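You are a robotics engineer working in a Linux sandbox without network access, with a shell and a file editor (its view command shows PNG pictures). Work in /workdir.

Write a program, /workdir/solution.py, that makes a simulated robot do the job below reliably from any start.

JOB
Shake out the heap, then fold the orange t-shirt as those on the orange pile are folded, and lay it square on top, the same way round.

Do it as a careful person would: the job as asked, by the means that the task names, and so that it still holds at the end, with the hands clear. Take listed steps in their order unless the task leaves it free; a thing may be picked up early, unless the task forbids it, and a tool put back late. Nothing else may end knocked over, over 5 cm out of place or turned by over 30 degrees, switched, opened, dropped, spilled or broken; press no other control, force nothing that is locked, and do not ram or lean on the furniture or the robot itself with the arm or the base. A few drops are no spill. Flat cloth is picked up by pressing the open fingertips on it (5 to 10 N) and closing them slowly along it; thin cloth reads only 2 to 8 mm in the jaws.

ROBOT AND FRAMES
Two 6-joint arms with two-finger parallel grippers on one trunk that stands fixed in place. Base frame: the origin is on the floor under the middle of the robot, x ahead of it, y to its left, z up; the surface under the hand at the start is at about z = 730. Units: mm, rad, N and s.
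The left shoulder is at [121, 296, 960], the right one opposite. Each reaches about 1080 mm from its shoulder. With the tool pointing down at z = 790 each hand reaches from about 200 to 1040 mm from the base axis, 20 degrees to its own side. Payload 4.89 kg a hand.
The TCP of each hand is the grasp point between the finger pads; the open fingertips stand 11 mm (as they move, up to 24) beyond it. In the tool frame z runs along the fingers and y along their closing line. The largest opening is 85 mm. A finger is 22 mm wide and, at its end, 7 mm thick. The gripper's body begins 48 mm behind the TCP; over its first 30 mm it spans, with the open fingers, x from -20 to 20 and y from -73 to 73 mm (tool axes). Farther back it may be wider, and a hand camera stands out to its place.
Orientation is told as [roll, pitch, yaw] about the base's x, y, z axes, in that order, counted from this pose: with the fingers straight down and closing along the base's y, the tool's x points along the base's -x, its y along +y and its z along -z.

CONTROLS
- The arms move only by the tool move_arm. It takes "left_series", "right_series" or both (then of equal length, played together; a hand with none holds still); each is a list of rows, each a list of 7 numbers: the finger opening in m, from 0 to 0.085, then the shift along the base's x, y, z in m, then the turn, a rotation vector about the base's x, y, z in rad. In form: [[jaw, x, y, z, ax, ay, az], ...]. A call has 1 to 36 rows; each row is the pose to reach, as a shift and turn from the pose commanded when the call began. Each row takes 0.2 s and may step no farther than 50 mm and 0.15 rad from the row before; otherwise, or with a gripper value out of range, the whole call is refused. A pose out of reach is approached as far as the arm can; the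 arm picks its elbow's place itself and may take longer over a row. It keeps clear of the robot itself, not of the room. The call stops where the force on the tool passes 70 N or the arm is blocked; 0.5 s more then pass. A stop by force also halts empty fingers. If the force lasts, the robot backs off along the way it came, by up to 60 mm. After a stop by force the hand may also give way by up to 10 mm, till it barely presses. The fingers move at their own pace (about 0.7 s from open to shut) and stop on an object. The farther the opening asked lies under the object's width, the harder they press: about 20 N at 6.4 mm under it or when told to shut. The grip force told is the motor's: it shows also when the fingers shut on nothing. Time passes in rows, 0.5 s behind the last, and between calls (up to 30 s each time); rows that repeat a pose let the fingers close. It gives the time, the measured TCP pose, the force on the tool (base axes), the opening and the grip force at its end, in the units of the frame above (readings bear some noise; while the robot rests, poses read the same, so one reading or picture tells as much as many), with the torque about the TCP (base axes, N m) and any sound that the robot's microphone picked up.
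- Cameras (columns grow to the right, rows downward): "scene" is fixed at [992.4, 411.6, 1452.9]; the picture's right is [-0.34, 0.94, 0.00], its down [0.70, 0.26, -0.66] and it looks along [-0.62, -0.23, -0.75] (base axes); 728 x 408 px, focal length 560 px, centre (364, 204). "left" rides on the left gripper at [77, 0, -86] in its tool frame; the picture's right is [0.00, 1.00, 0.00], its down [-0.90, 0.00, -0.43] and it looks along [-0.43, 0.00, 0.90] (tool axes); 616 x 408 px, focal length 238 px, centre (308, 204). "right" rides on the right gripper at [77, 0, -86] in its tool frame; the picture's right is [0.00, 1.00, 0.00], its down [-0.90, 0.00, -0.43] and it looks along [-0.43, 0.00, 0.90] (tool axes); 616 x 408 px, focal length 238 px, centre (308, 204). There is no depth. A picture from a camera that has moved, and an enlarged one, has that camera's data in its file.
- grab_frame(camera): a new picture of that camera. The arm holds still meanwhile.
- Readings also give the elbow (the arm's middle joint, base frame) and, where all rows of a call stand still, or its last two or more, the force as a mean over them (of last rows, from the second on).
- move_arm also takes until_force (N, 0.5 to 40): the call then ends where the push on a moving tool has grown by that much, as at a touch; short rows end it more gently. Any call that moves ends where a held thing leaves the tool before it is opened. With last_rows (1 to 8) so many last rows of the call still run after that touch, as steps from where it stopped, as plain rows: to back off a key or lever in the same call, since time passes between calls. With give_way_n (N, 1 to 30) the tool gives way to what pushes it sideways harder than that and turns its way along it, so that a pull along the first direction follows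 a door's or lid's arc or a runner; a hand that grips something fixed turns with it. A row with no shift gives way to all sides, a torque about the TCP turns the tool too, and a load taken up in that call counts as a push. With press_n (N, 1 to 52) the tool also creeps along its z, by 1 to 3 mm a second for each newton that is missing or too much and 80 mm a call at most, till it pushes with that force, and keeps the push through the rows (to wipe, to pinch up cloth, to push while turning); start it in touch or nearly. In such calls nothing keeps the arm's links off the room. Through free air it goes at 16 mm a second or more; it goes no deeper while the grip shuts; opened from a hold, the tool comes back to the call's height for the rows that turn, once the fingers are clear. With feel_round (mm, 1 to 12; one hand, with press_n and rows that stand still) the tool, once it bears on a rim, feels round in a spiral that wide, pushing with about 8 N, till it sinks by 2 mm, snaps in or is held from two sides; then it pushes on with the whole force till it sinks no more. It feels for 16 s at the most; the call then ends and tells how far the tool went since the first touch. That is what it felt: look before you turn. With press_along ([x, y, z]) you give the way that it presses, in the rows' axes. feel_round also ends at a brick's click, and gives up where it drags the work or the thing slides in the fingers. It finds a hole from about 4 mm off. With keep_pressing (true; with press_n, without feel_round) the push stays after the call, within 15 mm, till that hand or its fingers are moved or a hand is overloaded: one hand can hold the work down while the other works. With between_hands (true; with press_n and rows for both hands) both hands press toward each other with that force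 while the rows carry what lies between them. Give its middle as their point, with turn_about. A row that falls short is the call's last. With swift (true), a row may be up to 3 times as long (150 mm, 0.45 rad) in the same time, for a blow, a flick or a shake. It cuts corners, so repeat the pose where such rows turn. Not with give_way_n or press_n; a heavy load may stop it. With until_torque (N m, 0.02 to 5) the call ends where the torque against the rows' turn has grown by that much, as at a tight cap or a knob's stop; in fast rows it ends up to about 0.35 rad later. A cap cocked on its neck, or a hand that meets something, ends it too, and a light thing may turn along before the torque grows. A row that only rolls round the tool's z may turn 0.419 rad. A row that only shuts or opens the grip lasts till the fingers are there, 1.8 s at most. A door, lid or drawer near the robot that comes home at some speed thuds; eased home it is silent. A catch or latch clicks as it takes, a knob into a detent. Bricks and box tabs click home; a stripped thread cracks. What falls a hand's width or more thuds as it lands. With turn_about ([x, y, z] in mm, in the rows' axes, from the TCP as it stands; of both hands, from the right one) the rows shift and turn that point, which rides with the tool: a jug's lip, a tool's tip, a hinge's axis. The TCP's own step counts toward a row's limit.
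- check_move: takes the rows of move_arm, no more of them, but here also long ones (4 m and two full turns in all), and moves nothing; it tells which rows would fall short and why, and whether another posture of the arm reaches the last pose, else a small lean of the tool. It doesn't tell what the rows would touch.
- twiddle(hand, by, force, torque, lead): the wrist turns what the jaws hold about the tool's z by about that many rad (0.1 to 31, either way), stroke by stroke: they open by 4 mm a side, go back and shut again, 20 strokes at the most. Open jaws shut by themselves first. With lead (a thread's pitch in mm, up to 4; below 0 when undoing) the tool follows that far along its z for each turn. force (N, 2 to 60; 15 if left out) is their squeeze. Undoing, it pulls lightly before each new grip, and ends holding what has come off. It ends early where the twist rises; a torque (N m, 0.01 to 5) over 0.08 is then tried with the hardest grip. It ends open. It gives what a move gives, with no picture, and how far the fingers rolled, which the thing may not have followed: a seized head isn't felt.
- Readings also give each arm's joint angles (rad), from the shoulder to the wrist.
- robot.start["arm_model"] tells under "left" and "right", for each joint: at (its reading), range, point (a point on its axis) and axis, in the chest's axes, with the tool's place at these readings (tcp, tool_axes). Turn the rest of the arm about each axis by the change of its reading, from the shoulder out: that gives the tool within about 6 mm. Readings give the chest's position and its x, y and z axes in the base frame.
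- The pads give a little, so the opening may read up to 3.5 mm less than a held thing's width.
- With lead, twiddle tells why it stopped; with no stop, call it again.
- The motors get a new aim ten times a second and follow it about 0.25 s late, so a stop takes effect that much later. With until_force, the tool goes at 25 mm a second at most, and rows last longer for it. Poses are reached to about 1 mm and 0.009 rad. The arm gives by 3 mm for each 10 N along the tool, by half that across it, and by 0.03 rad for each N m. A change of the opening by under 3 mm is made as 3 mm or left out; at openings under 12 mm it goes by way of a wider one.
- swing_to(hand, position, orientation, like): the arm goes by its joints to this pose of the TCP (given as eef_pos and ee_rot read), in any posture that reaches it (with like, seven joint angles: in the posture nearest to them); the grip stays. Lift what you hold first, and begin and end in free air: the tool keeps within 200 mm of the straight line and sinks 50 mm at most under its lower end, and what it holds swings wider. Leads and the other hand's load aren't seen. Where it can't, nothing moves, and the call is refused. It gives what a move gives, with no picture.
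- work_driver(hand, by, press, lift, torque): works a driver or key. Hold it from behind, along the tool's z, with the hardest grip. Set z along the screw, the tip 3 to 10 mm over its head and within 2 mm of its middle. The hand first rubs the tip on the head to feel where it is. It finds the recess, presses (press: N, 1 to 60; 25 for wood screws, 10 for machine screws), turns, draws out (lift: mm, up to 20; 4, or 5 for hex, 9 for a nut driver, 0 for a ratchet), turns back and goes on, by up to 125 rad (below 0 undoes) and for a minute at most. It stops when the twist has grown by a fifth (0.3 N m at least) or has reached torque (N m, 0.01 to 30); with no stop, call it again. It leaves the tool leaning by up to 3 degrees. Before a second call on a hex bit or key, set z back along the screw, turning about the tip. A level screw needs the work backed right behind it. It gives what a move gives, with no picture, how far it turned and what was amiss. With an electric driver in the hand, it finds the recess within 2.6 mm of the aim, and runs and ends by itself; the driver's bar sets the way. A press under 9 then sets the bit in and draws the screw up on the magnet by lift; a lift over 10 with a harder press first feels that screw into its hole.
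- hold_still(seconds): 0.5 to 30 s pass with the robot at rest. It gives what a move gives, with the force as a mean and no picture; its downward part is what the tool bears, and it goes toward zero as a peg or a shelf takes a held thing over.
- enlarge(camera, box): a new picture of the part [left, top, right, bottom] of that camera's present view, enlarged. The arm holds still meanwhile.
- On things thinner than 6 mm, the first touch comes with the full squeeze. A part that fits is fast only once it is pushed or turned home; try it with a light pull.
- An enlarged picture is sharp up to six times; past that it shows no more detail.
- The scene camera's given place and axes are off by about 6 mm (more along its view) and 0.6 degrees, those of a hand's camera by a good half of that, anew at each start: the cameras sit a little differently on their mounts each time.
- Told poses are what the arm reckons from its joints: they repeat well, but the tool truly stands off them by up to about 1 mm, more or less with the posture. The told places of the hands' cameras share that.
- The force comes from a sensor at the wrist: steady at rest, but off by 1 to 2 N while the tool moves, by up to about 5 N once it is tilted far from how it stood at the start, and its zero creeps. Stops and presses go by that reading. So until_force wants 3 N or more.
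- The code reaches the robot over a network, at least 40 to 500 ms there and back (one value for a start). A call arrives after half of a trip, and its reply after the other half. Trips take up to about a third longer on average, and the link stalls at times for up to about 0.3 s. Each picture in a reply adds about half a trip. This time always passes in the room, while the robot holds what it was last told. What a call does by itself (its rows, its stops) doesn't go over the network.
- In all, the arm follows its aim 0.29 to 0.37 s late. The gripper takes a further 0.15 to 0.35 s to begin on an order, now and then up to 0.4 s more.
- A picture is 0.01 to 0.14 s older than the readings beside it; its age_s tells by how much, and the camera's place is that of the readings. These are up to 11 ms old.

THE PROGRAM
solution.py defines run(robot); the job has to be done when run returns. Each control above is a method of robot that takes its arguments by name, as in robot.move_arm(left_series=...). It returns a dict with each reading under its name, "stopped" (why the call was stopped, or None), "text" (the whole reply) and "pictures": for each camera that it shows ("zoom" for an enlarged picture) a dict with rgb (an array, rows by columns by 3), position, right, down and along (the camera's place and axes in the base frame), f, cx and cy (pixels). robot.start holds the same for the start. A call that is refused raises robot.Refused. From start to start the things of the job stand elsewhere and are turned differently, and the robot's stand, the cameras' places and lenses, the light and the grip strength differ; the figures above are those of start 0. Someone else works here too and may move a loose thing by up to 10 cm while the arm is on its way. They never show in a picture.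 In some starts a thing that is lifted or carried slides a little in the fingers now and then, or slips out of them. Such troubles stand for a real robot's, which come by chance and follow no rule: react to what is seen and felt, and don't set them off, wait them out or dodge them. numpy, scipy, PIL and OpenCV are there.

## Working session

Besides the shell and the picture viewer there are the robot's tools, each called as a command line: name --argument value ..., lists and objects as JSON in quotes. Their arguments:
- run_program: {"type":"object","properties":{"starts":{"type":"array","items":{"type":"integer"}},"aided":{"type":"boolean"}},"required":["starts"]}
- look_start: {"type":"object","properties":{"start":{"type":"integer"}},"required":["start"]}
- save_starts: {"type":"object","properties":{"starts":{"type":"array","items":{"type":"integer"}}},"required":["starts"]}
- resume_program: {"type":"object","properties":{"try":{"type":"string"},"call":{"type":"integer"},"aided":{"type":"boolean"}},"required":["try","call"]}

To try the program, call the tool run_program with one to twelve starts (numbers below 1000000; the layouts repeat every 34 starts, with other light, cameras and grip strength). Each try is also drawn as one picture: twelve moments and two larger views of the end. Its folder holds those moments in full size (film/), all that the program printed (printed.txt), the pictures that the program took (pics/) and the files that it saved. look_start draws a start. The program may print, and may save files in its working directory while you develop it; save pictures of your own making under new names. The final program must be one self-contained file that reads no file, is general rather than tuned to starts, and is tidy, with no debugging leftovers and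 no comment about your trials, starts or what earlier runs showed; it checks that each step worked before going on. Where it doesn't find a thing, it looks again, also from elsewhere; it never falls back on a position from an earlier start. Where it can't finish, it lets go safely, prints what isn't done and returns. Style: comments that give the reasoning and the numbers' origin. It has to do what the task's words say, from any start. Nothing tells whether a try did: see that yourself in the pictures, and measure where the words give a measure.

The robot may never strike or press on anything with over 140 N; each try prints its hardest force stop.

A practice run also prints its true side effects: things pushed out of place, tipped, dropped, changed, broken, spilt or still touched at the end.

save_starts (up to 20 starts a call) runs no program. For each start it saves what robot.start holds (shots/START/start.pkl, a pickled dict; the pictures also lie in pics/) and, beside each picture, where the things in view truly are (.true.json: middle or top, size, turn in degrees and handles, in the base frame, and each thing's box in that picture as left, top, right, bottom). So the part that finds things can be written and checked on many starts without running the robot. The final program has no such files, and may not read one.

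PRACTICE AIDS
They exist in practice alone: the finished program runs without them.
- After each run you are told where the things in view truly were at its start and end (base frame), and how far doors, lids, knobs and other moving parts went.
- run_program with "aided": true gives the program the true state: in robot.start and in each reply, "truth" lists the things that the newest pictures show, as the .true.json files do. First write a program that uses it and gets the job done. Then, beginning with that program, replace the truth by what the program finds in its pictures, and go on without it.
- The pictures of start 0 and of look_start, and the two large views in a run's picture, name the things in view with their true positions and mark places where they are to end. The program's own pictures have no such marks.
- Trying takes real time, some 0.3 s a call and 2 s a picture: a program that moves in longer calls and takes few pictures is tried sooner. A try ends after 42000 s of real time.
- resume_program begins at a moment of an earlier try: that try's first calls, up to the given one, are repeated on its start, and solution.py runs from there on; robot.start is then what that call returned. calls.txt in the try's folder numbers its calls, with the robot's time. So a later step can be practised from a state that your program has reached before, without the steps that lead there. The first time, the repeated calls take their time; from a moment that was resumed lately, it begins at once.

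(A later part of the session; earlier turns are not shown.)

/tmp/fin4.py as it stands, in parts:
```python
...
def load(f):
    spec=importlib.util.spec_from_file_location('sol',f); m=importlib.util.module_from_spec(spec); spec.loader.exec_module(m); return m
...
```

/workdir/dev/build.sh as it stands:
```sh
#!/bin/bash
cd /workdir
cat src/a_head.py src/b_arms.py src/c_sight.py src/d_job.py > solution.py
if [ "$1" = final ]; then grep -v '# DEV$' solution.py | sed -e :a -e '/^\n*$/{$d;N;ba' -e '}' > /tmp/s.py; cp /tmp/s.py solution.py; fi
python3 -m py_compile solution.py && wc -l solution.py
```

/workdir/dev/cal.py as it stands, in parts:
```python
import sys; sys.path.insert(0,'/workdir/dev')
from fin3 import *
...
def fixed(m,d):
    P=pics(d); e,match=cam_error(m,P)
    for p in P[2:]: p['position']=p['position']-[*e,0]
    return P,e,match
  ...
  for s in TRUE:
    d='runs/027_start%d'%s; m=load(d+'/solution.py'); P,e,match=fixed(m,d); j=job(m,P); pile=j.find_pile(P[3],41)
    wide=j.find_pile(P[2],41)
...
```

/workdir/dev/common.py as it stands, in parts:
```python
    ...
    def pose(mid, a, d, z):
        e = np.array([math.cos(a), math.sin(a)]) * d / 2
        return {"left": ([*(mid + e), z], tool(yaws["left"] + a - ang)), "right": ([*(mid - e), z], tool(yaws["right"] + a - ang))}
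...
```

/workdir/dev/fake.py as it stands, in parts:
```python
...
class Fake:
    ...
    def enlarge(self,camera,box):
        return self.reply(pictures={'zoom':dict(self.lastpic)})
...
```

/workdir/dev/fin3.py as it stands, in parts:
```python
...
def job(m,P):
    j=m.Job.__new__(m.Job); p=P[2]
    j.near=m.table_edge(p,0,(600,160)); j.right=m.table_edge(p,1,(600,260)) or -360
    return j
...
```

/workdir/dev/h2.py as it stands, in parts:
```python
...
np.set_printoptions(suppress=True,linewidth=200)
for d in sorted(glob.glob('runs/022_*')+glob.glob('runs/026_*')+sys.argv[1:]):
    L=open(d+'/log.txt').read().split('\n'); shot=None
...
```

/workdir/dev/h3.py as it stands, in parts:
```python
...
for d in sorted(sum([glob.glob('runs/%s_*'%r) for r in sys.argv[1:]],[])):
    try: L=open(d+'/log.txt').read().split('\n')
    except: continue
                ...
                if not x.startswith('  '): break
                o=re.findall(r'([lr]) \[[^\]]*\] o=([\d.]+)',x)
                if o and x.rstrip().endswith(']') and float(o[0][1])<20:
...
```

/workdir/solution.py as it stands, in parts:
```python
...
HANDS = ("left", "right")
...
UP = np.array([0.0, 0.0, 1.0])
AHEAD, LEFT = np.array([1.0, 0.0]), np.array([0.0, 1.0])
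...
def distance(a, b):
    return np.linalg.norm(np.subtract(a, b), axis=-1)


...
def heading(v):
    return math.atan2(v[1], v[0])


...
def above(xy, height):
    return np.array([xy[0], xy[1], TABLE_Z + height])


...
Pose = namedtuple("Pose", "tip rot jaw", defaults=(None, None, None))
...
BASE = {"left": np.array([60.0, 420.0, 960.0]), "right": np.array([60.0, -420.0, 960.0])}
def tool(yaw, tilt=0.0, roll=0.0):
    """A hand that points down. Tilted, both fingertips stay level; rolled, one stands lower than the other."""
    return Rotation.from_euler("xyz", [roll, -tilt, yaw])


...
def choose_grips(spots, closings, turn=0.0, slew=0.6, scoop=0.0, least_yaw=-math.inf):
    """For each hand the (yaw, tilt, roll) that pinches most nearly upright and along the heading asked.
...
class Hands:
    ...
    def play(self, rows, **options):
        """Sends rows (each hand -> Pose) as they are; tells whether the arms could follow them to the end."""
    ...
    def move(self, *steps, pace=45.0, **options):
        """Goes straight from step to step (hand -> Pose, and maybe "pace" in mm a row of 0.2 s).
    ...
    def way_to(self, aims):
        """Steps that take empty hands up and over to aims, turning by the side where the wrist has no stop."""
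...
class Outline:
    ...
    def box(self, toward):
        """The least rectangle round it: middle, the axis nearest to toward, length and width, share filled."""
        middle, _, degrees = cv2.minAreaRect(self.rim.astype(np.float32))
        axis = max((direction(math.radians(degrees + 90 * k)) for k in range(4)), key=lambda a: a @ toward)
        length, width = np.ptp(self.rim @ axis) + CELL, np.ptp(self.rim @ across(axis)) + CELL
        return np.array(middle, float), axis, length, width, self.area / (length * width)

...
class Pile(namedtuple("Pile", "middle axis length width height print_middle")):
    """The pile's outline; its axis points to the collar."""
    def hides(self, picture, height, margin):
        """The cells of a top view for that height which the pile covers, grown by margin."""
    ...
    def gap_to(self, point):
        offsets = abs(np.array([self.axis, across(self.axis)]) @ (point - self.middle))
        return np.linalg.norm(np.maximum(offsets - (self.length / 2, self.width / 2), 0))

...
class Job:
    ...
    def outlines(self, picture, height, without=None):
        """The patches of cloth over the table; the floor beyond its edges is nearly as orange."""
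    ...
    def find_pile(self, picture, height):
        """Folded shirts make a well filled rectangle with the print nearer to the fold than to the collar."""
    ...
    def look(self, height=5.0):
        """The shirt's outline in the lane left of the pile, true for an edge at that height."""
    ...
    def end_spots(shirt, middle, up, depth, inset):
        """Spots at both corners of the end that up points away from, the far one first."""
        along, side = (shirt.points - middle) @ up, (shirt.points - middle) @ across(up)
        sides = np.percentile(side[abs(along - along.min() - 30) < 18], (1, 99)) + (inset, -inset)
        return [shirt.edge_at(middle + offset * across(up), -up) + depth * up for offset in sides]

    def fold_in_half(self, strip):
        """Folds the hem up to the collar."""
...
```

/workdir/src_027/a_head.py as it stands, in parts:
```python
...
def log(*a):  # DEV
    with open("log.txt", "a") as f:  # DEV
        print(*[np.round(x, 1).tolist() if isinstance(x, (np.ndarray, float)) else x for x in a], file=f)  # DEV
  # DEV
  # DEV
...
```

View /workdir/view/a.png

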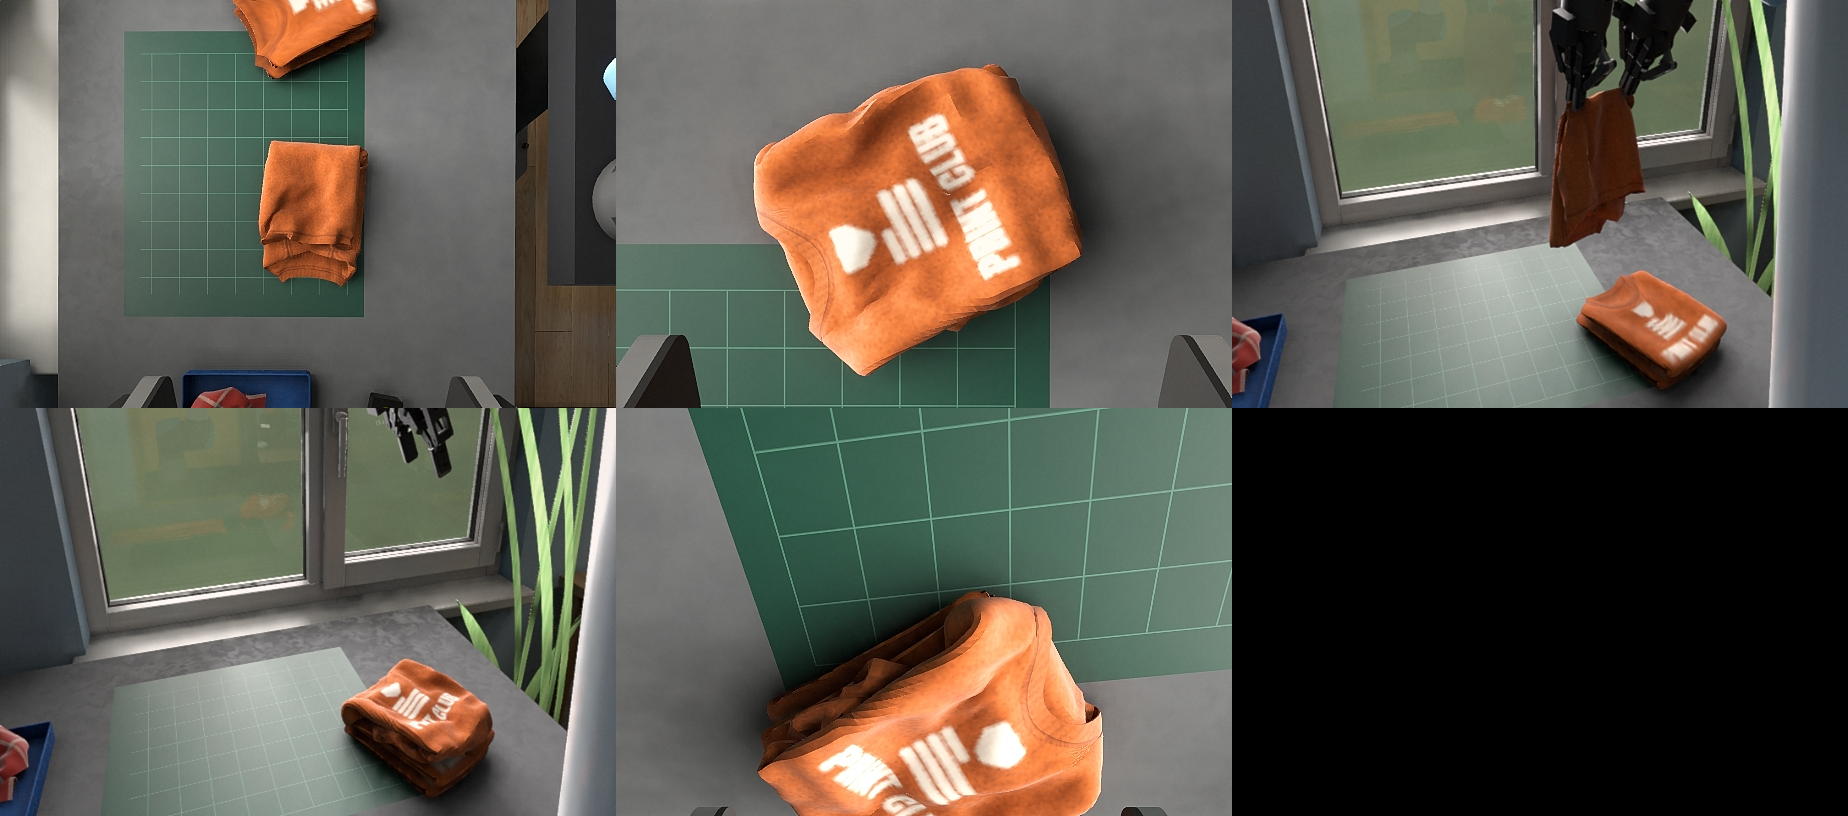

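```bash
cd /workdir; cat > dev/h7.py <<'E'
"""Pack length against the roll of the hem pinch, for stripped and logged runs."""
import sys,re; sys.path.insert(0,'/workdir/dev')
from cal import *
rows=[]
for d in sorted(glob.glob('runs/027_*')):
    m=load(d+'/solution.py'); P,e,match=fixed(m,d); j=job(m,P)
    for i,p in enumerate(P):
        if i>5 and p['f']>500 and i+1<len(P) and P[i+1]['f']<500 and P[i-1]['f']<500:
            pile=j.find_pile(p,41)
            if not pile: continue
            st=j.outlines(P[i-1],5,pile.hides(P[i-1],5,6))[0]; mid,up,L,W,f=st.box(m.LEFT)
            pk=j.outlines(P[i+1],14,pile.hides(P[i+1],14,6))[0]; m2,u2,L2,W2,f2=pk.box(m.LEFT)
            if not(420<L<470 and 190<L2<290): continue
            spare=min(pile.gap_to(c) for c in m.Job.end_spots(st,mid,up,0,15))-26
            depth=12+max(-spare,0); sp=m.Job.end_spots(st,mid,up,depth,15)[1]
            travel=2*(L-depth-4-pile.length); pull=0
            while pull<300 and m.distance(sp+(travel-pull+2)*up,m.BASE['right'][:2])>=1030: pull+=10
            moved=(m2+L2/2*u2-mid-L/2*up)@up
            rows.append((np.clip(spare/41,0,.2),d[5:],depth,pull,L2-pile.length,moved+pull,W2-W,''))
for d in sorted(glob.glob('runs/020_*')+glob.glob('runs/022_*')+glob.glob('runs/026_*')):
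    L=open(d+'/log.txt').read().split('\n')
    for i,l in enumerate(L):
        if l.startswith('HALF'):
            rest=L[i:i+30]; tr=[x for x in rest if x.startswith('travel')]; pk=[x for x in rest if x.startswith('PACK')]
            if tr and pk:
                sc=abs(float(re.findall(r'([-\d.e]+)\)?\)',l)[-1])); t=tr[0].split(); Ls=float(l.split()[1]); room=float(l.split()[5]) if 'room' in l else 99
                depth=12+max(26-room,0)
                aim=Ls-depth-4-float(t[1])/2
                o=re.findall(r'o=([\d.]+)',rest[rest.index(tr[0])+1])
                rows.append((sc,d[5:],depth,float(t[3]),float(pk[0].split()[1])-aim,np.nan,float(pk[0].split()[2])-float(l.split()[2]),str(o)))
for r in sorted(rows): print('scoop %.2f %s depth %.0f pull %3.0f  pack-aim %+.0f  drag short %.0f widen %.0f %s'%r)
E
python3 dev/h7.py; grep -n "scoop\|depth" runs/022_start239/solution.py runs/020_start204/solution.py | grep -v "def \|sleeve\|hem_middle" | cut -c1-200
```

```text
scoop 0.00 026_start290 depth 20 pull 130  pack-aim +16  drag short nan widen 16 ['3.3', '1.5']
scoop 0.00 027_start412 depth 13 pull 150  pack-aim +9  drag short 32 widen 4 
scoop 0.00 022_start255 depth 18 pull 160  pack-aim +19  drag short nan widen 3 ['2.4', '2.4']
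scoop 0.05 026_start274 depth 16 pull 140  pack-aim +8  drag short nan widen 3 ['1.9', '2.4']
scoop 0.06 020_start219 depth 16 pull 100  pack-aim +4  drag short nan widen 2 ['1.9', '1.9']
scoop 0.08 026_start290 depth 15 pull  90  pack-aim +5  drag short nan widen 10 ['2.2', '1.5']
scoop 0.14 022_start239 depth 12 pull 150  pack-aim +13  drag short nan widen 5 ['1.7', '1.7']
scoop 0.15 020_start211 depth 12 pull  30  pack-aim -2  drag short nan widen -1 ['3.1', '3.1']
scoop 0.15 020_start237 depth 12 pull  90  pack-aim -4  drag short nan widen -1 ['2.5', '2.5']
scoop 0.16 026_start290 depth 12 pull  80  pack-aim +6  drag short nan widen 2 ['3.0', '1.5']
scoop 0.18 020_start206 depth 12 pull 120  pack-aim +9  drag short nan widen 3 ['1.6', '2.4']
scoop 0.18 026_start290 depth 12 pull  80  pack-aim -1  drag short nan widen 3 ['3.0', '3.0']
scoop 0.19 027_start439 depth 12 pull 130  pack-aim +7  drag short 21 widen 9 
scoop 0.20 020_start204 depth 12 pull  40  pack-aim -5  drag short nan widen 8 ['2.8', '2.5']
scoop 0.20 020_start207 depth 12 pull  30  pack-aim -1  drag short nan widen -0 ['2.8', '2.0']
scoop 0.20 020_start207 depth 12 pull  50  pack-aim -6  drag short nan widen 5 ['2.4', '2.0']
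scoop 0.20 020_start209 depth 12 pull  60  pack-aim -3  drag short nan widen 4 ['1.4', '2.9']
scoop 0.20 020_start209 depth 12 pull  90  pack-aim -3  drag short nan widen 5 ['2.5', '2.2']
scoop 0.20 020_start212 depth 12 pull  50  pack-aim +4  drag short nan widen 1 ['2.4', '1.7']
scoop 0.20 020_start213 depth 12 pull  40  pack-aim +1  drag short nan widen 5 ['2.1', '2.1']
scoop 0.20 020_start214 depth 12 pull  80  pack-aim +1  drag short nan widen 6 ['2.3', '1.7']
scoop 0.20 020_start218 depth 12 pull  60  pack-aim +4  drag short nan widen -3 ['2.5', '1.7']
scoop 0.20 020_start220 depth 12 pull  50  pack-aim -8  drag short nan widen 2 ['2.9', '2.3']
scoop 0.20 022_start244 depth 12 pull  30  pack-aim +0  drag short nan widen 6 ['2.7', '2.3']
scoop 0.20 022_start263 depth 12 pull  10  pack-aim +3  drag short nan widen 3 ['1.5', '1.5']
scoop 0.20 026_start288 depth 12 pull  60  pack-aim -5  drag short nan widen 0 ['2.4', '3.2']
scoop 0.20 026_start296 depth 12 pull  70  pack-aim +3  drag short nan widen 5 ['3.6', '2.4']
scoop 0.20 027_start408 depth 12 pull  70  pack-aim -0  drag short 20 widen 3 
scoop 0.20 027_start414 depth 12 pull  60  pack-aim +4  drag short 36 widen -1 
scoop 0.20 027_start419 depth 12 pull 140  pack-aim -4  drag short 18 widen 6 
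scoop 0.20 027_start419 depth 12 pull 140  pack-aim -4  drag short 15 widen 8 
scoop 0.20 027_start419 depth 12 pull 160  pack-aim -4  drag short 29 widen -9 
scoop 0.20 027_start420 depth 12 pull 100  pack-aim +0  drag short 7 widen 5 
scoop 0.20 027_start422 depth 12 pull 110  pack-aim +2  drag short 28 widen 2 
scoop 0.20 027_start426 depth 12 pull 150  pack-aim +14  drag short 29 widen 4 
scoop 0.20 027_start427 depth 12 pull 160  pack-aim -4  drag short 13 widen -1 
scoop 0.20 027_start427 depth 12 pull 170  pack-aim -3  drag short 19 widen 2 
scoop 0.20 027_start429 depth 12 pull 110  pack-aim -2  drag short 21 widen 3 
scoop 0.20 027_start433 depth 12 pull  40  pack-aim -4  drag short 29 widen 3 
scoop 0.20 027_start439 depth 12 pull 140  pack-aim -0  drag short 15 widen 6 
runs/022_start239/solution.py:163:    The wrist must be left room to turn on by turn; scoop points the fingers toward that heading by so many rad.
runs/022_start239/solution.py:169:            (2 * abs(off) + 2.5 * tilt ** 2 + 0.5 * abs(tilt) + 0.05 * abs(yaw), (yaw, tilt, -side * scoop))
runs/022_start239/solution.py:448:            depth, side = points @ up - (self.rim @ up).min(), points @ across(up)
runs/022_start239/solution.py:449:            width = np.ptp(side[depth < 150])
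runs/022_start239/solution.py:450:            filled = 3 * CELL ** 2 * (depth < 150).sum() / (150 * max(width, 1))
runs/022_start239/solution.py:614:        """The pile's height, by a touch: there is no depth in the pictures."""
runs/022_start239/solution.py:929:        return [shirt.edge_at(middle + offset * across(up), -up) + depth * up for offset in sides]
runs/022_start239/solution.py:938:        scoop = np.clip((room - 20) / self.pile.height, 0, 0.2)
runs/022_start239/solution.py:939:        grips = choose_grips(spots, dict.fromkeys(HANDS, heading(up)), slew=0.4, scoop=scoop)
runs/022_start239/solution.py:979:        grips = choose_grips(spots, dict.fromkeys(HANDS, heading(up)), turn, 0.2, scoop=0.35)
runs/020_start204/solution.py:163:    The wrist must be left room to turn on by turn; scoop points the fingers toward that heading by so many rad.
runs/020_start204/solution.py:169:            (2 * abs(off) + 2.5 * tilt ** 2 + 0.5 * abs(tilt) + 0.05 * abs(yaw), (yaw, tilt, -side * scoop))
runs/020_start204/solution.py:448:            depth, side = points @ up - (self.rim @ up).min(), points @ across(up)
runs/020_start204/solution.py:449:            width = np.ptp(side[depth < 150])
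runs/020_start204/solution.py:450:            filled = 3 * CELL ** 2 * (depth < 150).sum() / (150 * max(width, 1))
runs/020_start204/solution.py:590:        """The pile's height, by a touch: there is no depth in the pictures."""
runs/020_start204/solution.py:892:        return [shirt.edge_at(middle + offset * across(up), -up) + depth * up for offset in sides]
runs/020_start204/solution.py:901:        scoop = np.clip((room - 20) / self.pile.height, 0, 0.2)
runs/020_start204/solution.py:902:        grips = choose_grips(spots, dict.fromkeys(HANDS, heading(up)), slew=0.4, scoop=scoop)
runs/020_start204/solution.py:941:        grips = choose_grips(spots, dict.fromkeys(HANDS, heading(up)), turn, 0.2, scoop=0.35)
```

```bash
cd /workdir; cat > dev/diag3.py <<'E'


def run(robot):
    job = Job(robot)
    job.camera_error = np.array([-2.04856567, 5.97986733])
    job.near, job.right = 250.0, -360.0
    job.pile = Pile(np.array([591.45861816, 67.32001495]), np.array([0.90700897, 0.42111129]), 226.16, 184.3, 41.0, np.array([541.976, 46.472]))
    p = robot.start["pictures"]["zoom"]
    p = dict(p, position=np.array(p["position"]) - [*job.camera_error, 0])
    strip = job.outlines(p, 5, job.pile.hides(p, 5, 6))[0]
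    job.shirt_middle = strip.points.mean(0)
    def shots():
        for hand in HANDS:
            r = robot.enlarge(camera=hand, box=[158, 150, 458, 349])
        log("  truth", [(x["own_corners"][:2], x["neck"]) for x in r.get("truth") or [] if x["name"] == "orange t-shirt"])
    pinch, let_go = job.hands.pinch, job.hands.let_go
    def spy(*a, **k):
        r = pinch(*a, **k); shots(); return r
    def spy2(*a, **k):
        shots(); let_go(*a, **k)
    job.hands.pinch, job.hands.let_go = spy, spy2
    try:
        job.fold_in_half(strip)
        log("PACK", job.look(14).box(LEFT)[2:])
    except Setback as s:
        log("SETBACK", s)
    print("\n".join(l[:200] for l in open("log.txt").read().split("\n")))
E
cat > dev/var.sh <<'E'
#!/bin/bash
# var.sh DIAG DEPTH SCOOP PRESS
cd /workdir; bash dev/build.sh >/dev/null
sed -i "s/depth = 17 + max(-spare, 0)/depth = $2/; s/scoop = np.clip(spare \/ self.pile.height, 0, 0.2)/scoop = $3/; s/press_n=7/press_n=$4/" solution.py
cat dev/$1 >> solution.py; python3 -m py_compile solution.py; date
E
bash dev/var.sh diag3.py 17 0.08 7
```

```text
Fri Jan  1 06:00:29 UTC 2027
```

resume_program --try "027_start436" --call 60 --aided true

```text
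start 436: the program ran to its end; ended at 165 s after 10 calls; force stops 0; side effects: none; picture: runs/030_start436/film.png
truly, at the start (base frame, mm): orange t-shirt middle [658.0, 376.0, 763.0], its own corners (two of the hem, then the upper outer ends) [[663.0, 420.0, 731.0], [669.0, 365.0, 732.0], [664.0, 260.0, 731.0], [595.0, 403.0, 733.0]], the middle of its top edge [661.0, 343.0, 782.0], 18% lying open; folded orange t-shirt middle [594.0, 69.0, 761.0], turned -66.0 degrees; folded orange t-shirt middle [601.0, 76.0, 740.0], turned -68.0 degrees; round brush middle [452.0, 769.0, 781.0], turned -100.0 degrees; rod oil bottle middle [461.0, 819.0, 786.0], turned -100.0 degrees
truly, at the end (base frame, mm): orange t-shirt middle [590.0, 410.0, 744.0], its own corners (two of the hem, then the upper outer ends) [[606.0, 479.0, 757.0], [537.0, 455.0, 758.0], [656.0, 449.0, 746.0], [527.0, 448.0, 740.0]], the middle of its top edge [591.0, 540.0, 732.0], 27% lying open
HALF 448.4 176.1 0.9 room 40.5 {'left': array([648.09971971, 255.19128426]), 'right': array([509.00573312, 258.79324961])} {'left': (np.float64(-0.044663075693391896), np.float64(-0.20000000000000007)
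  call 1 t=150.0 dt=2.6 real 3  l [650.0, 255.0, 748.0] o=39.9 r [509.0, 258.0, 748.0] o=39.9
  call 2 t=153.8 dt=3.8 real 34  l [647.0, 256.0, 736.0] o=1.7 r [511.0, 259.0, 736.0] o=1.7 [0.3, -0.5, 5.5] [-1.0, 0.0, 5.5]
  truth [([[594.0, 249.0, 736.0], [561.0, 258.0, 740.0]], [593.0, 676.0, 732.0])]
travel 402.6 pull 170 402.6
  call 3 t=159.1 dt=5.3 real 80  l [657.0, 489.0, 753.0] o=1.7 r [522.0, 491.0, 751.0] o=1.3
  truth [([[608.0, 483.0, 755.0], [535.0, 464.0, 756.0]], [591.0, 540.0, 732.0])]
  call 4 t=161.8 dt=2.7 real 21  l [658.0, 514.0, 808.0] o=29.7 r [523.0, 516.0, 807.0] o=30.4
  call 5 t=165.2 dt=3.4 real 2  l [579.0, 606.0, 1236.0] o=85.1 r [350.0, -320.0, 977.0] o=40.9
picture 1 [([[606.0, 479.0, 757.0], [537.0, 455.0, 758.0], [656.0, 449.0, 746.0], [527.0, 448.0, 740.0]], [591.0, 540.0, 732.0], 0.27, 775.0)]
look: area 42304.0 print 0 wall 706.0
PACK (np.float64(247.93307117772446), np.float64(186.94908744724717), np.float64(0.9126906969573315))
```

```bash
cd /workdir; bash dev/var.sh diag3.py 24 0.2 7
```

```text
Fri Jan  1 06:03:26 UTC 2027
```

resume_program --try "027_start436" --call 60 --aided true

```text
start 436: the program ran to its end; ended at 165 s after 10 calls; force stops 0; side effects: none; picture: runs/031_start436/film.png
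truly, at the start (base frame, mm): orange t-shirt middle [658.0, 376.0, 763.0], its own corners (two of the hem, then the upper outer ends) [[663.0, 420.0, 731.0], [669.0, 365.0, 732.0], [664.0, 260.0, 731.0], [595.0, 403.0, 733.0]], the middle of its top edge [661.0, 343.0, 782.0], 18% lying open; folded orange t-shirt middle [594.0, 69.0, 761.0], turned -66.0 degrees; folded orange t-shirt middle [601.0, 76.0, 740.0], turned -68.0 degrees; round brush middle [452.0, 769.0, 781.0], turned -100.0 degrees; rod oil bottle middle [461.0, 819.0, 786.0], turned -100.0 degrees
truly, at the end (base frame, mm): orange t-shirt middle [576.0, 424.0, 743.0], its own corners (two of the hem, then the upper outer ends) [[627.0, 479.0, 747.0], [576.0, 498.0, 745.0], [637.0, 465.0, 746.0], [509.0, 464.0, 739.0]], the middle of its top edge [575.0, 553.0, 732.0], 29% lying open
HALF 448.4 176.1 0.9 room 40.5 {'left': array([648.41225731, 262.18430365]), 'right': array([509.31827072, 265.786269  ])} {'left': (np.float64(-0.044663075693391896), np.float64(-0.20000000000000007)
  call 1 t=150.0 dt=2.6 real 3  l [650.0, 262.0, 748.0] o=39.9 r [509.0, 264.0, 748.0] o=39.9
  call 2 t=154.4 dt=4.4 real 33  l [648.0, 264.0, 735.0] o=1.3 r [511.0, 266.0, 738.0] o=2.0 [0.2, -1.7, 5.7] [-1.5, 0.5, 6.1]
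  truth [([[595.0, 253.0, 737.0], [560.0, 261.0, 741.0]], [593.0, 676.0, 732.0])]
travel 388.6 pull 160 388.6
  call 3 t=159.6 dt=5.2 real 47  l [657.0, 493.0, 752.0] o=1.3 r [522.0, 494.0, 751.0] o=2.0
  truth [([[623.0, 480.0, 748.0], [575.0, 497.0, 750.0]], [575.0, 553.0, 732.0])]
  call 4 t=162.3 dt=2.7 real 24  l [659.0, 518.0, 808.0] o=30.4 r [523.0, 520.0, 806.0] o=30.0
  call 5 t=165.0 dt=2.7 real 2  l [579.0, 606.0, 1236.0] o=85.1 r [350.0, -318.0, 977.0] o=40.3
picture 1 [([[627.0, 479.0, 747.0], [576.0, 498.0, 745.0], [637.0, 465.0, 746.0], [509.0, 464.0, 739.0]], [575.0, 553.0, 732.0], 0.29, 781.0)]
look: area 43180.0 print 0 wall 704.0
PACK (np.float64(253.14748641839594), np.float64(191.61844987495715), np.float64(0.890167421688027))
```

```bash
cd /workdir; cp src_027/solution.py solution.py; cat > dev/h8.py <<'E'
import glob,cv2,sys,numpy as np
rows=[]
for r in sys.argv[1:]:
    fs=sorted(glob.glob('/workdir/runs/%s_*/pics/*_zoom.png'%r))[-5:]
    ims=[cv2.resize(cv2.imread(f),(400,265)) for f in fs]
    ims[-1]=cv2.resize(cv2.imread(fs[-1])[110:335,140:480],(400,265))
    rows.append(np.hstack(ims))
cv2.imwrite('/workdir/view/a.png',np.vstack(rows))
E
python3 dev/h8.py 030 031
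```

```text
(no output)
```

View /workdir/view/a.png

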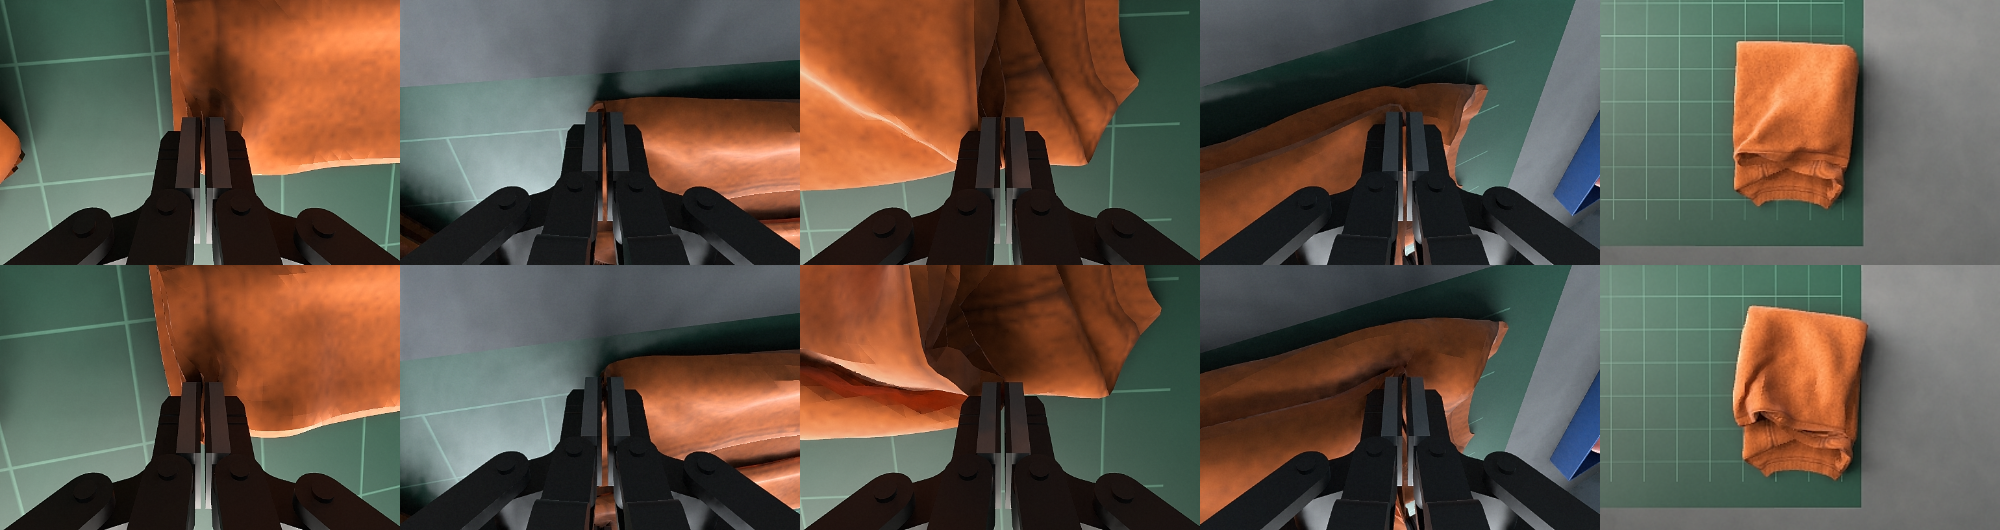

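```bash
cd /workdir; cat > dev/h9.py <<'E'
import glob,re,sys,numpy as np,pickle
for d in sorted(sum([glob.glob('/workdir/runs/%s_*'%r) for r in sys.argv[1:]],[])):
    L=open(d+'/log.txt').read().split('\n')
    for i,l in enumerate(L):
        if l.startswith('HALF'):
            rest=L[i:i+30]; tr=[x for x in rest if x.startswith('travel')]; pk=[x for x in rest if x.startswith('PACK')]
            if tr and pk:
                k=rest.index(pk[0]); post=[x for x in rest[:k] if x.startswith('picture')][-1]
                b=eval(post[post.index('['):])
                if not b: continue
                b=b[0]
                pre=[x for x in L[:i] if x.startswith('picture')]
                a=eval(pre[-1][pre[-1].index('['):])[0] if pre else ([[0,249],[0,259]],[0,676])
                t=rest.index(tr[0]); c=[x for x in rest[t:] if x.startswith('  call')][0]; c0=[x for x in rest[:t] if x.startswith('  call')]
                H=[eval(s) for s in re.findall(r'[lr] (\[[^\]]*\]) o',c)]; S=[eval(s) for s in re.findall(r'[lr] (\[[^\]]*\]) o',c0[1])]
                hy=np.mean([h[1] for h in H]); sy=np.mean([h[1] for h in S])
                print(d[-12:],'pull',tr[0].split()[3],'| neck-start %.0f'%(a[1][1]-sy),'travel %.0f'%(hy-sy+float(tr[0].split()[3])),'| neck-hand %.0f'%(b[1][1]-hy),'hem-hand',[round(q[1]-hy) for q in b[0][:2]],'pack',pk[0][5:40].replace('(np.float64(','')[:5],'z',[s[2] for s in S],re.findall(r'o=([\d.]+)',c),re.search(r'dt=[\d.]+',c0[1]).group(0))
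E
python3 dev/h9.py 022 026 029 030 031; grep -h "finger_force" runs/028_start436/printed.txt | head -3; grep -i -o '"[a-z_]*": ' runs/028_start436/pics/081_zoom.json | head -20 | paste -sd' '
```

```text
022_start239 pull 150 | neck-start 418 travel 430 | neck-hand 17 hem-hand [1, 2] pack 227.0 z [737.0, 733.0] ['1.7', '1.7'] dt=3.5
022_start244 pull 30 | neck-start 416 travel 423 | neck-hand 14 hem-hand [26, 16] pack 218.6 z [738.0, 736.0] ['2.7', '2.3'] dt=2.8
022_start255 pull 160 | neck-start 422 travel 430 | neck-hand 4 hem-hand [30, 6] pack 232.6 z [735.0, 735.0] ['2.4', '2.4'] dt=2.9
022_start263 pull 10 | neck-start 418 travel 425 | neck-hand 6 hem-hand [-4, -14] pack 220.3 z [733.0, 734.0] ['1.5', '1.5'] dt=4.1
026_start274 pull 140 | neck-start 422 travel 426 | neck-hand 10 hem-hand [16, 23] pack 223.9 z [735.0, 734.0] ['1.9', '2.4'] dt=3.5
026_start288 pull 60 | neck-start 408 travel 407 | neck-hand 22 hem-hand [22, 21] pack 216.3 z [737.0, 734.0] ['2.4', '3.2'] dt=3.6
026_start290 pull 130 | neck-start 420 travel 420 | neck-hand 8 hem-hand [36, -17] pack 230.0 z [751.0, 735.0] ['3.3', '1.5'] dt=3.3
026_start290 pull 80 | neck-start 420 travel 377 | neck-hand 68 hem-hand [22, -8] pack 250.0 z [734.0, 735.0] ['3.0', '1.5'] dt=4.4
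026_start290 pull 80 | neck-start 416 travel 376 | neck-hand 62 hem-hand [24, 24] pack 238.0 z [735.0, 734.0] ['3.0', '3.0'] dt=3.2
026_start290 pull 90 | neck-start 422 travel 386 | neck-hand 54 hem-hand [26, -21] pack 242.0 z [733.0, 736.0] ['2.2', '1.5'] dt=3.5
026_start296 pull 70 | neck-start 416 travel 418 | neck-hand 16 hem-hand [30, 20] pack 223.5 z [738.0, 735.0] ['3.6', '2.4'] dt=2.8
029_start436 pull 170 | neck-start 418 travel 400 | neck-hand 51 hem-hand [-19, -8] pack 249.4 z [735.0, 736.0] ['1.3', '1.7'] dt=4.6
030_start436 pull 170 | neck-start 418 travel 402 | neck-hand 50 hem-hand [-11, -35] pack 247.9 z [736.0, 736.0] ['1.7', '1.3'] dt=3.8
031_start436 pull 160 | neck-start 411 travel 388 | neck-hand 60 hem-hand [-14, 4] pack 253.1 z [735.0, 738.0] ['1.3', '2.0'] dt=4.4
left_finger_force: 20.1
right_finger_force: 25.1
left_finger_force: 19.3
"position":  "right":  "down":  "along":  "f":  "cx":  "cy":  "age_s": 
```

```bash
cd /workdir; cat > dev/diag4.py <<'E'


def run(robot):
    job = Job(robot)
    job.camera_error = np.array([-2.04856567, 5.97986733])
    job.near, job.right = 250.0, -360.0
    job.pile = Pile(np.array([591.45861816, 67.32001495]), np.array([0.90700897, 0.42111129]), 226.16, 184.3, 41.0, np.array([541.976, 46.472]))
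    p = robot.start["pictures"]["zoom"]
    p = dict(p, position=np.array(p["position"]) - [*job.camera_error, 0])
    strip = job.outlines(p, 5, job.pile.hides(p, 5, 6))[0]
    middle, up, length, width, filled = strip.box(LEFT)
    h = job.hands
    for depth, scoop, jaw, press, closing in VARIANTS:
        spots = dict(zip(HANDS, job.end_spots(strip, middle, up, depth, 15)))
        grips = choose_grips(spots, dict.fromkeys(HANDS, heading(up)), slew=0.4, scoop=scoop)
        def over(height, jaw):
            return {hand: Pose(above(spots[hand], 10 + 11 * abs(math.sin(grips[hand][1])))
                               + height * tool(*grips[hand]).apply(UP), tool(*grips[hand]), jaw) for hand in HANDS}
        log("VARIANT", depth, scoop, jaw, press, closing)
        if h.pose["left"].tip[2] > 900:
            h.move(*h.way_to(over(115, jaw)), over(30, jaw), over(6, jaw), pace=100)
        else:
            h.move({hand: Pose(jaw=20) for hand in HANDS}, over(25, 20), over(25, jaw), over(6, jaw))
        h.play([{hand: h.pose[hand]._replace(jaw=o) for hand in HANDS} for o in [jaw] * 4 + closing], press_n=press)
        for hand in HANDS:
            r = robot.enlarge(camera=hand, box=[158, 150, 458, 349])
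        log("  truth", [(x["own_corners"][:2], x["neck"]) for x in r.get("truth") or [] if x["name"] == "orange t-shirt"])
    print("\n".join(l[:200] for l in open("log.txt").read().split("\n")))
E
bash dev/build.sh >/dev/null; echo 'VARIANTS=[(17,0.2,40,10,[0.0]),(17,0.1,40,7,[30.,20.,13.,0.0]),(17,0.0,40,10,[0.0]),(22,0.1,50,10,[0.0])]' >> solution.py; cat dev/diag4.py >> solution.py; python3 -m py_compile solution.py
```

```text
(no output)
```

resume_program --try "027_start436" --call 60 --aided true

```text
start 436: the program ran to its end; ended at 188 s after 16 calls; force stops 0; side effects: club tee is still touched; picture: runs/032_start436/film.png
truly, at the start (base frame, mm): orange t-shirt middle [658.0, 376.0, 763.0], its own corners (two of the hem, then the upper outer ends) [[663.0, 420.0, 731.0], [669.0, 365.0, 732.0], [664.0, 260.0, 731.0], [595.0, 403.0, 733.0]], the middle of its top edge [661.0, 343.0, 782.0], 18% lying open; folded orange t-shirt middle [594.0, 69.0, 761.0], turned -66.0 degrees; folded orange t-shirt middle [601.0, 76.0, 740.0], turned -68.0 degrees; round brush middle [452.0, 769.0, 781.0], turned -100.0 degrees; rod oil bottle middle [461.0, 819.0, 786.0], turned -100.0 degrees
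truly, at the end (base frame, mm): orange t-shirt middle [590.0, 453.0, 738.0], its own corners (two of the hem, then the upper outer ends) [[606.0, 242.0, 741.0], [543.0, 248.0, 754.0], [655.0, 550.0, 755.0], [532.0, 559.0, 742.0]], the middle of its top edge [595.0, 652.0, 732.0], 46% lying open; folded orange t-shirt middle [601.0, 76.0, 740.0], turned -68.0 degrees; folded orange t-shirt middle [594.0, 69.0, 761.0], turned -66.0 degrees
VARIANT 17 0.2 40 10 [0.0]
  call 1 t=150.2 dt=2.8 real 2  l [650.0, 254.0, 748.0] o=39.9 r [508.0, 257.0, 748.0] o=39.9
  call 2 t=153.4 dt=3.2 real 26  l [648.0, 257.0, 736.0] o=2.3 r [512.0, 261.0, 736.0] o=2.6 [2.5, -1.0, 7.9] [-1.7, 1.0, 9.7]
  truth [([[595.0, 247.0, 736.0], [562.0, 255.0, 744.0]], [593.0, 676.0, 732.0])]
VARIANT 17 0.1 40 7 [30.0, 20.0, 13.0, 0.0]
  call 3 t=158.0 dt=4.6 real 31  l [648.0, 256.0, 745.0] o=40.3 r [508.0, 258.0, 743.0] o=40.9
  call 4 t=170.6 dt=12.6 real 125  l [646.0, 257.0, 733.0] o=2.6 r [511.0, 259.0, 733.0] o=4.0 [0.2, -0.4, 5.7] [-2.7, 1.7, 8.4]
  truth [([[597.0, 246.0, 740.0], [562.0, 254.0, 743.0]], [593.0, 676.0, 732.0])]
VARIANT 17 0.0 40 10 [0.0]
  call 5 t=174.5 dt=3.9 real 26  l [649.0, 255.0, 746.0] o=40.3 r [508.0, 258.0, 745.0] o=40.3
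  call 6 t=177.1 dt=2.6 real 21  l [646.0, 256.0, 734.0] o=4.3 r [511.0, 260.0, 734.0] o=2.6 [-0.6, 1.3, 11.7] [-0.2, 2.2, 10.2]
  truth [([[597.0, 238.0, 744.0], [552.0, 248.0, 750.0]], [596.0, 664.0, 732.0])]
VARIANT 22 0.1 50 10 [0.0]
  call 7 t=181.0 dt=3.9 real 26  l [649.0, 259.0, 744.0] o=50.5 r [508.0, 261.0, 742.0] o=49.5
  call 8 t=187.6 dt=6.6 real 74  l [647.0, 260.0, 734.0] o=5.9 r [511.0, 264.0, 733.0] o=3.3 [0.9, -0.5, 9.8] [-0.9, 0.6, 9.9]
  truth [([[606.0, 242.0, 741.0], [543.0, 248.0, 754.0]], [595.0, 652.0, 732.0])]
```

```bash
cd /workdir; cp src_027/solution.py solution.py; python3 - <<'E'
import glob,cv2,numpy as np
fs=sorted(glob.glob('/workdir/runs/032_*/pics/*_zoom.png'))[1:]
ims=[cv2.resize(cv2.imread(f),(450,298)) for f in fs]
cv2.imwrite('/workdir/view/a.png',np.vstack([np.hstack(ims[0::2]),np.hstack(ims[1::2])]))
E
```

```text
(no output)
```

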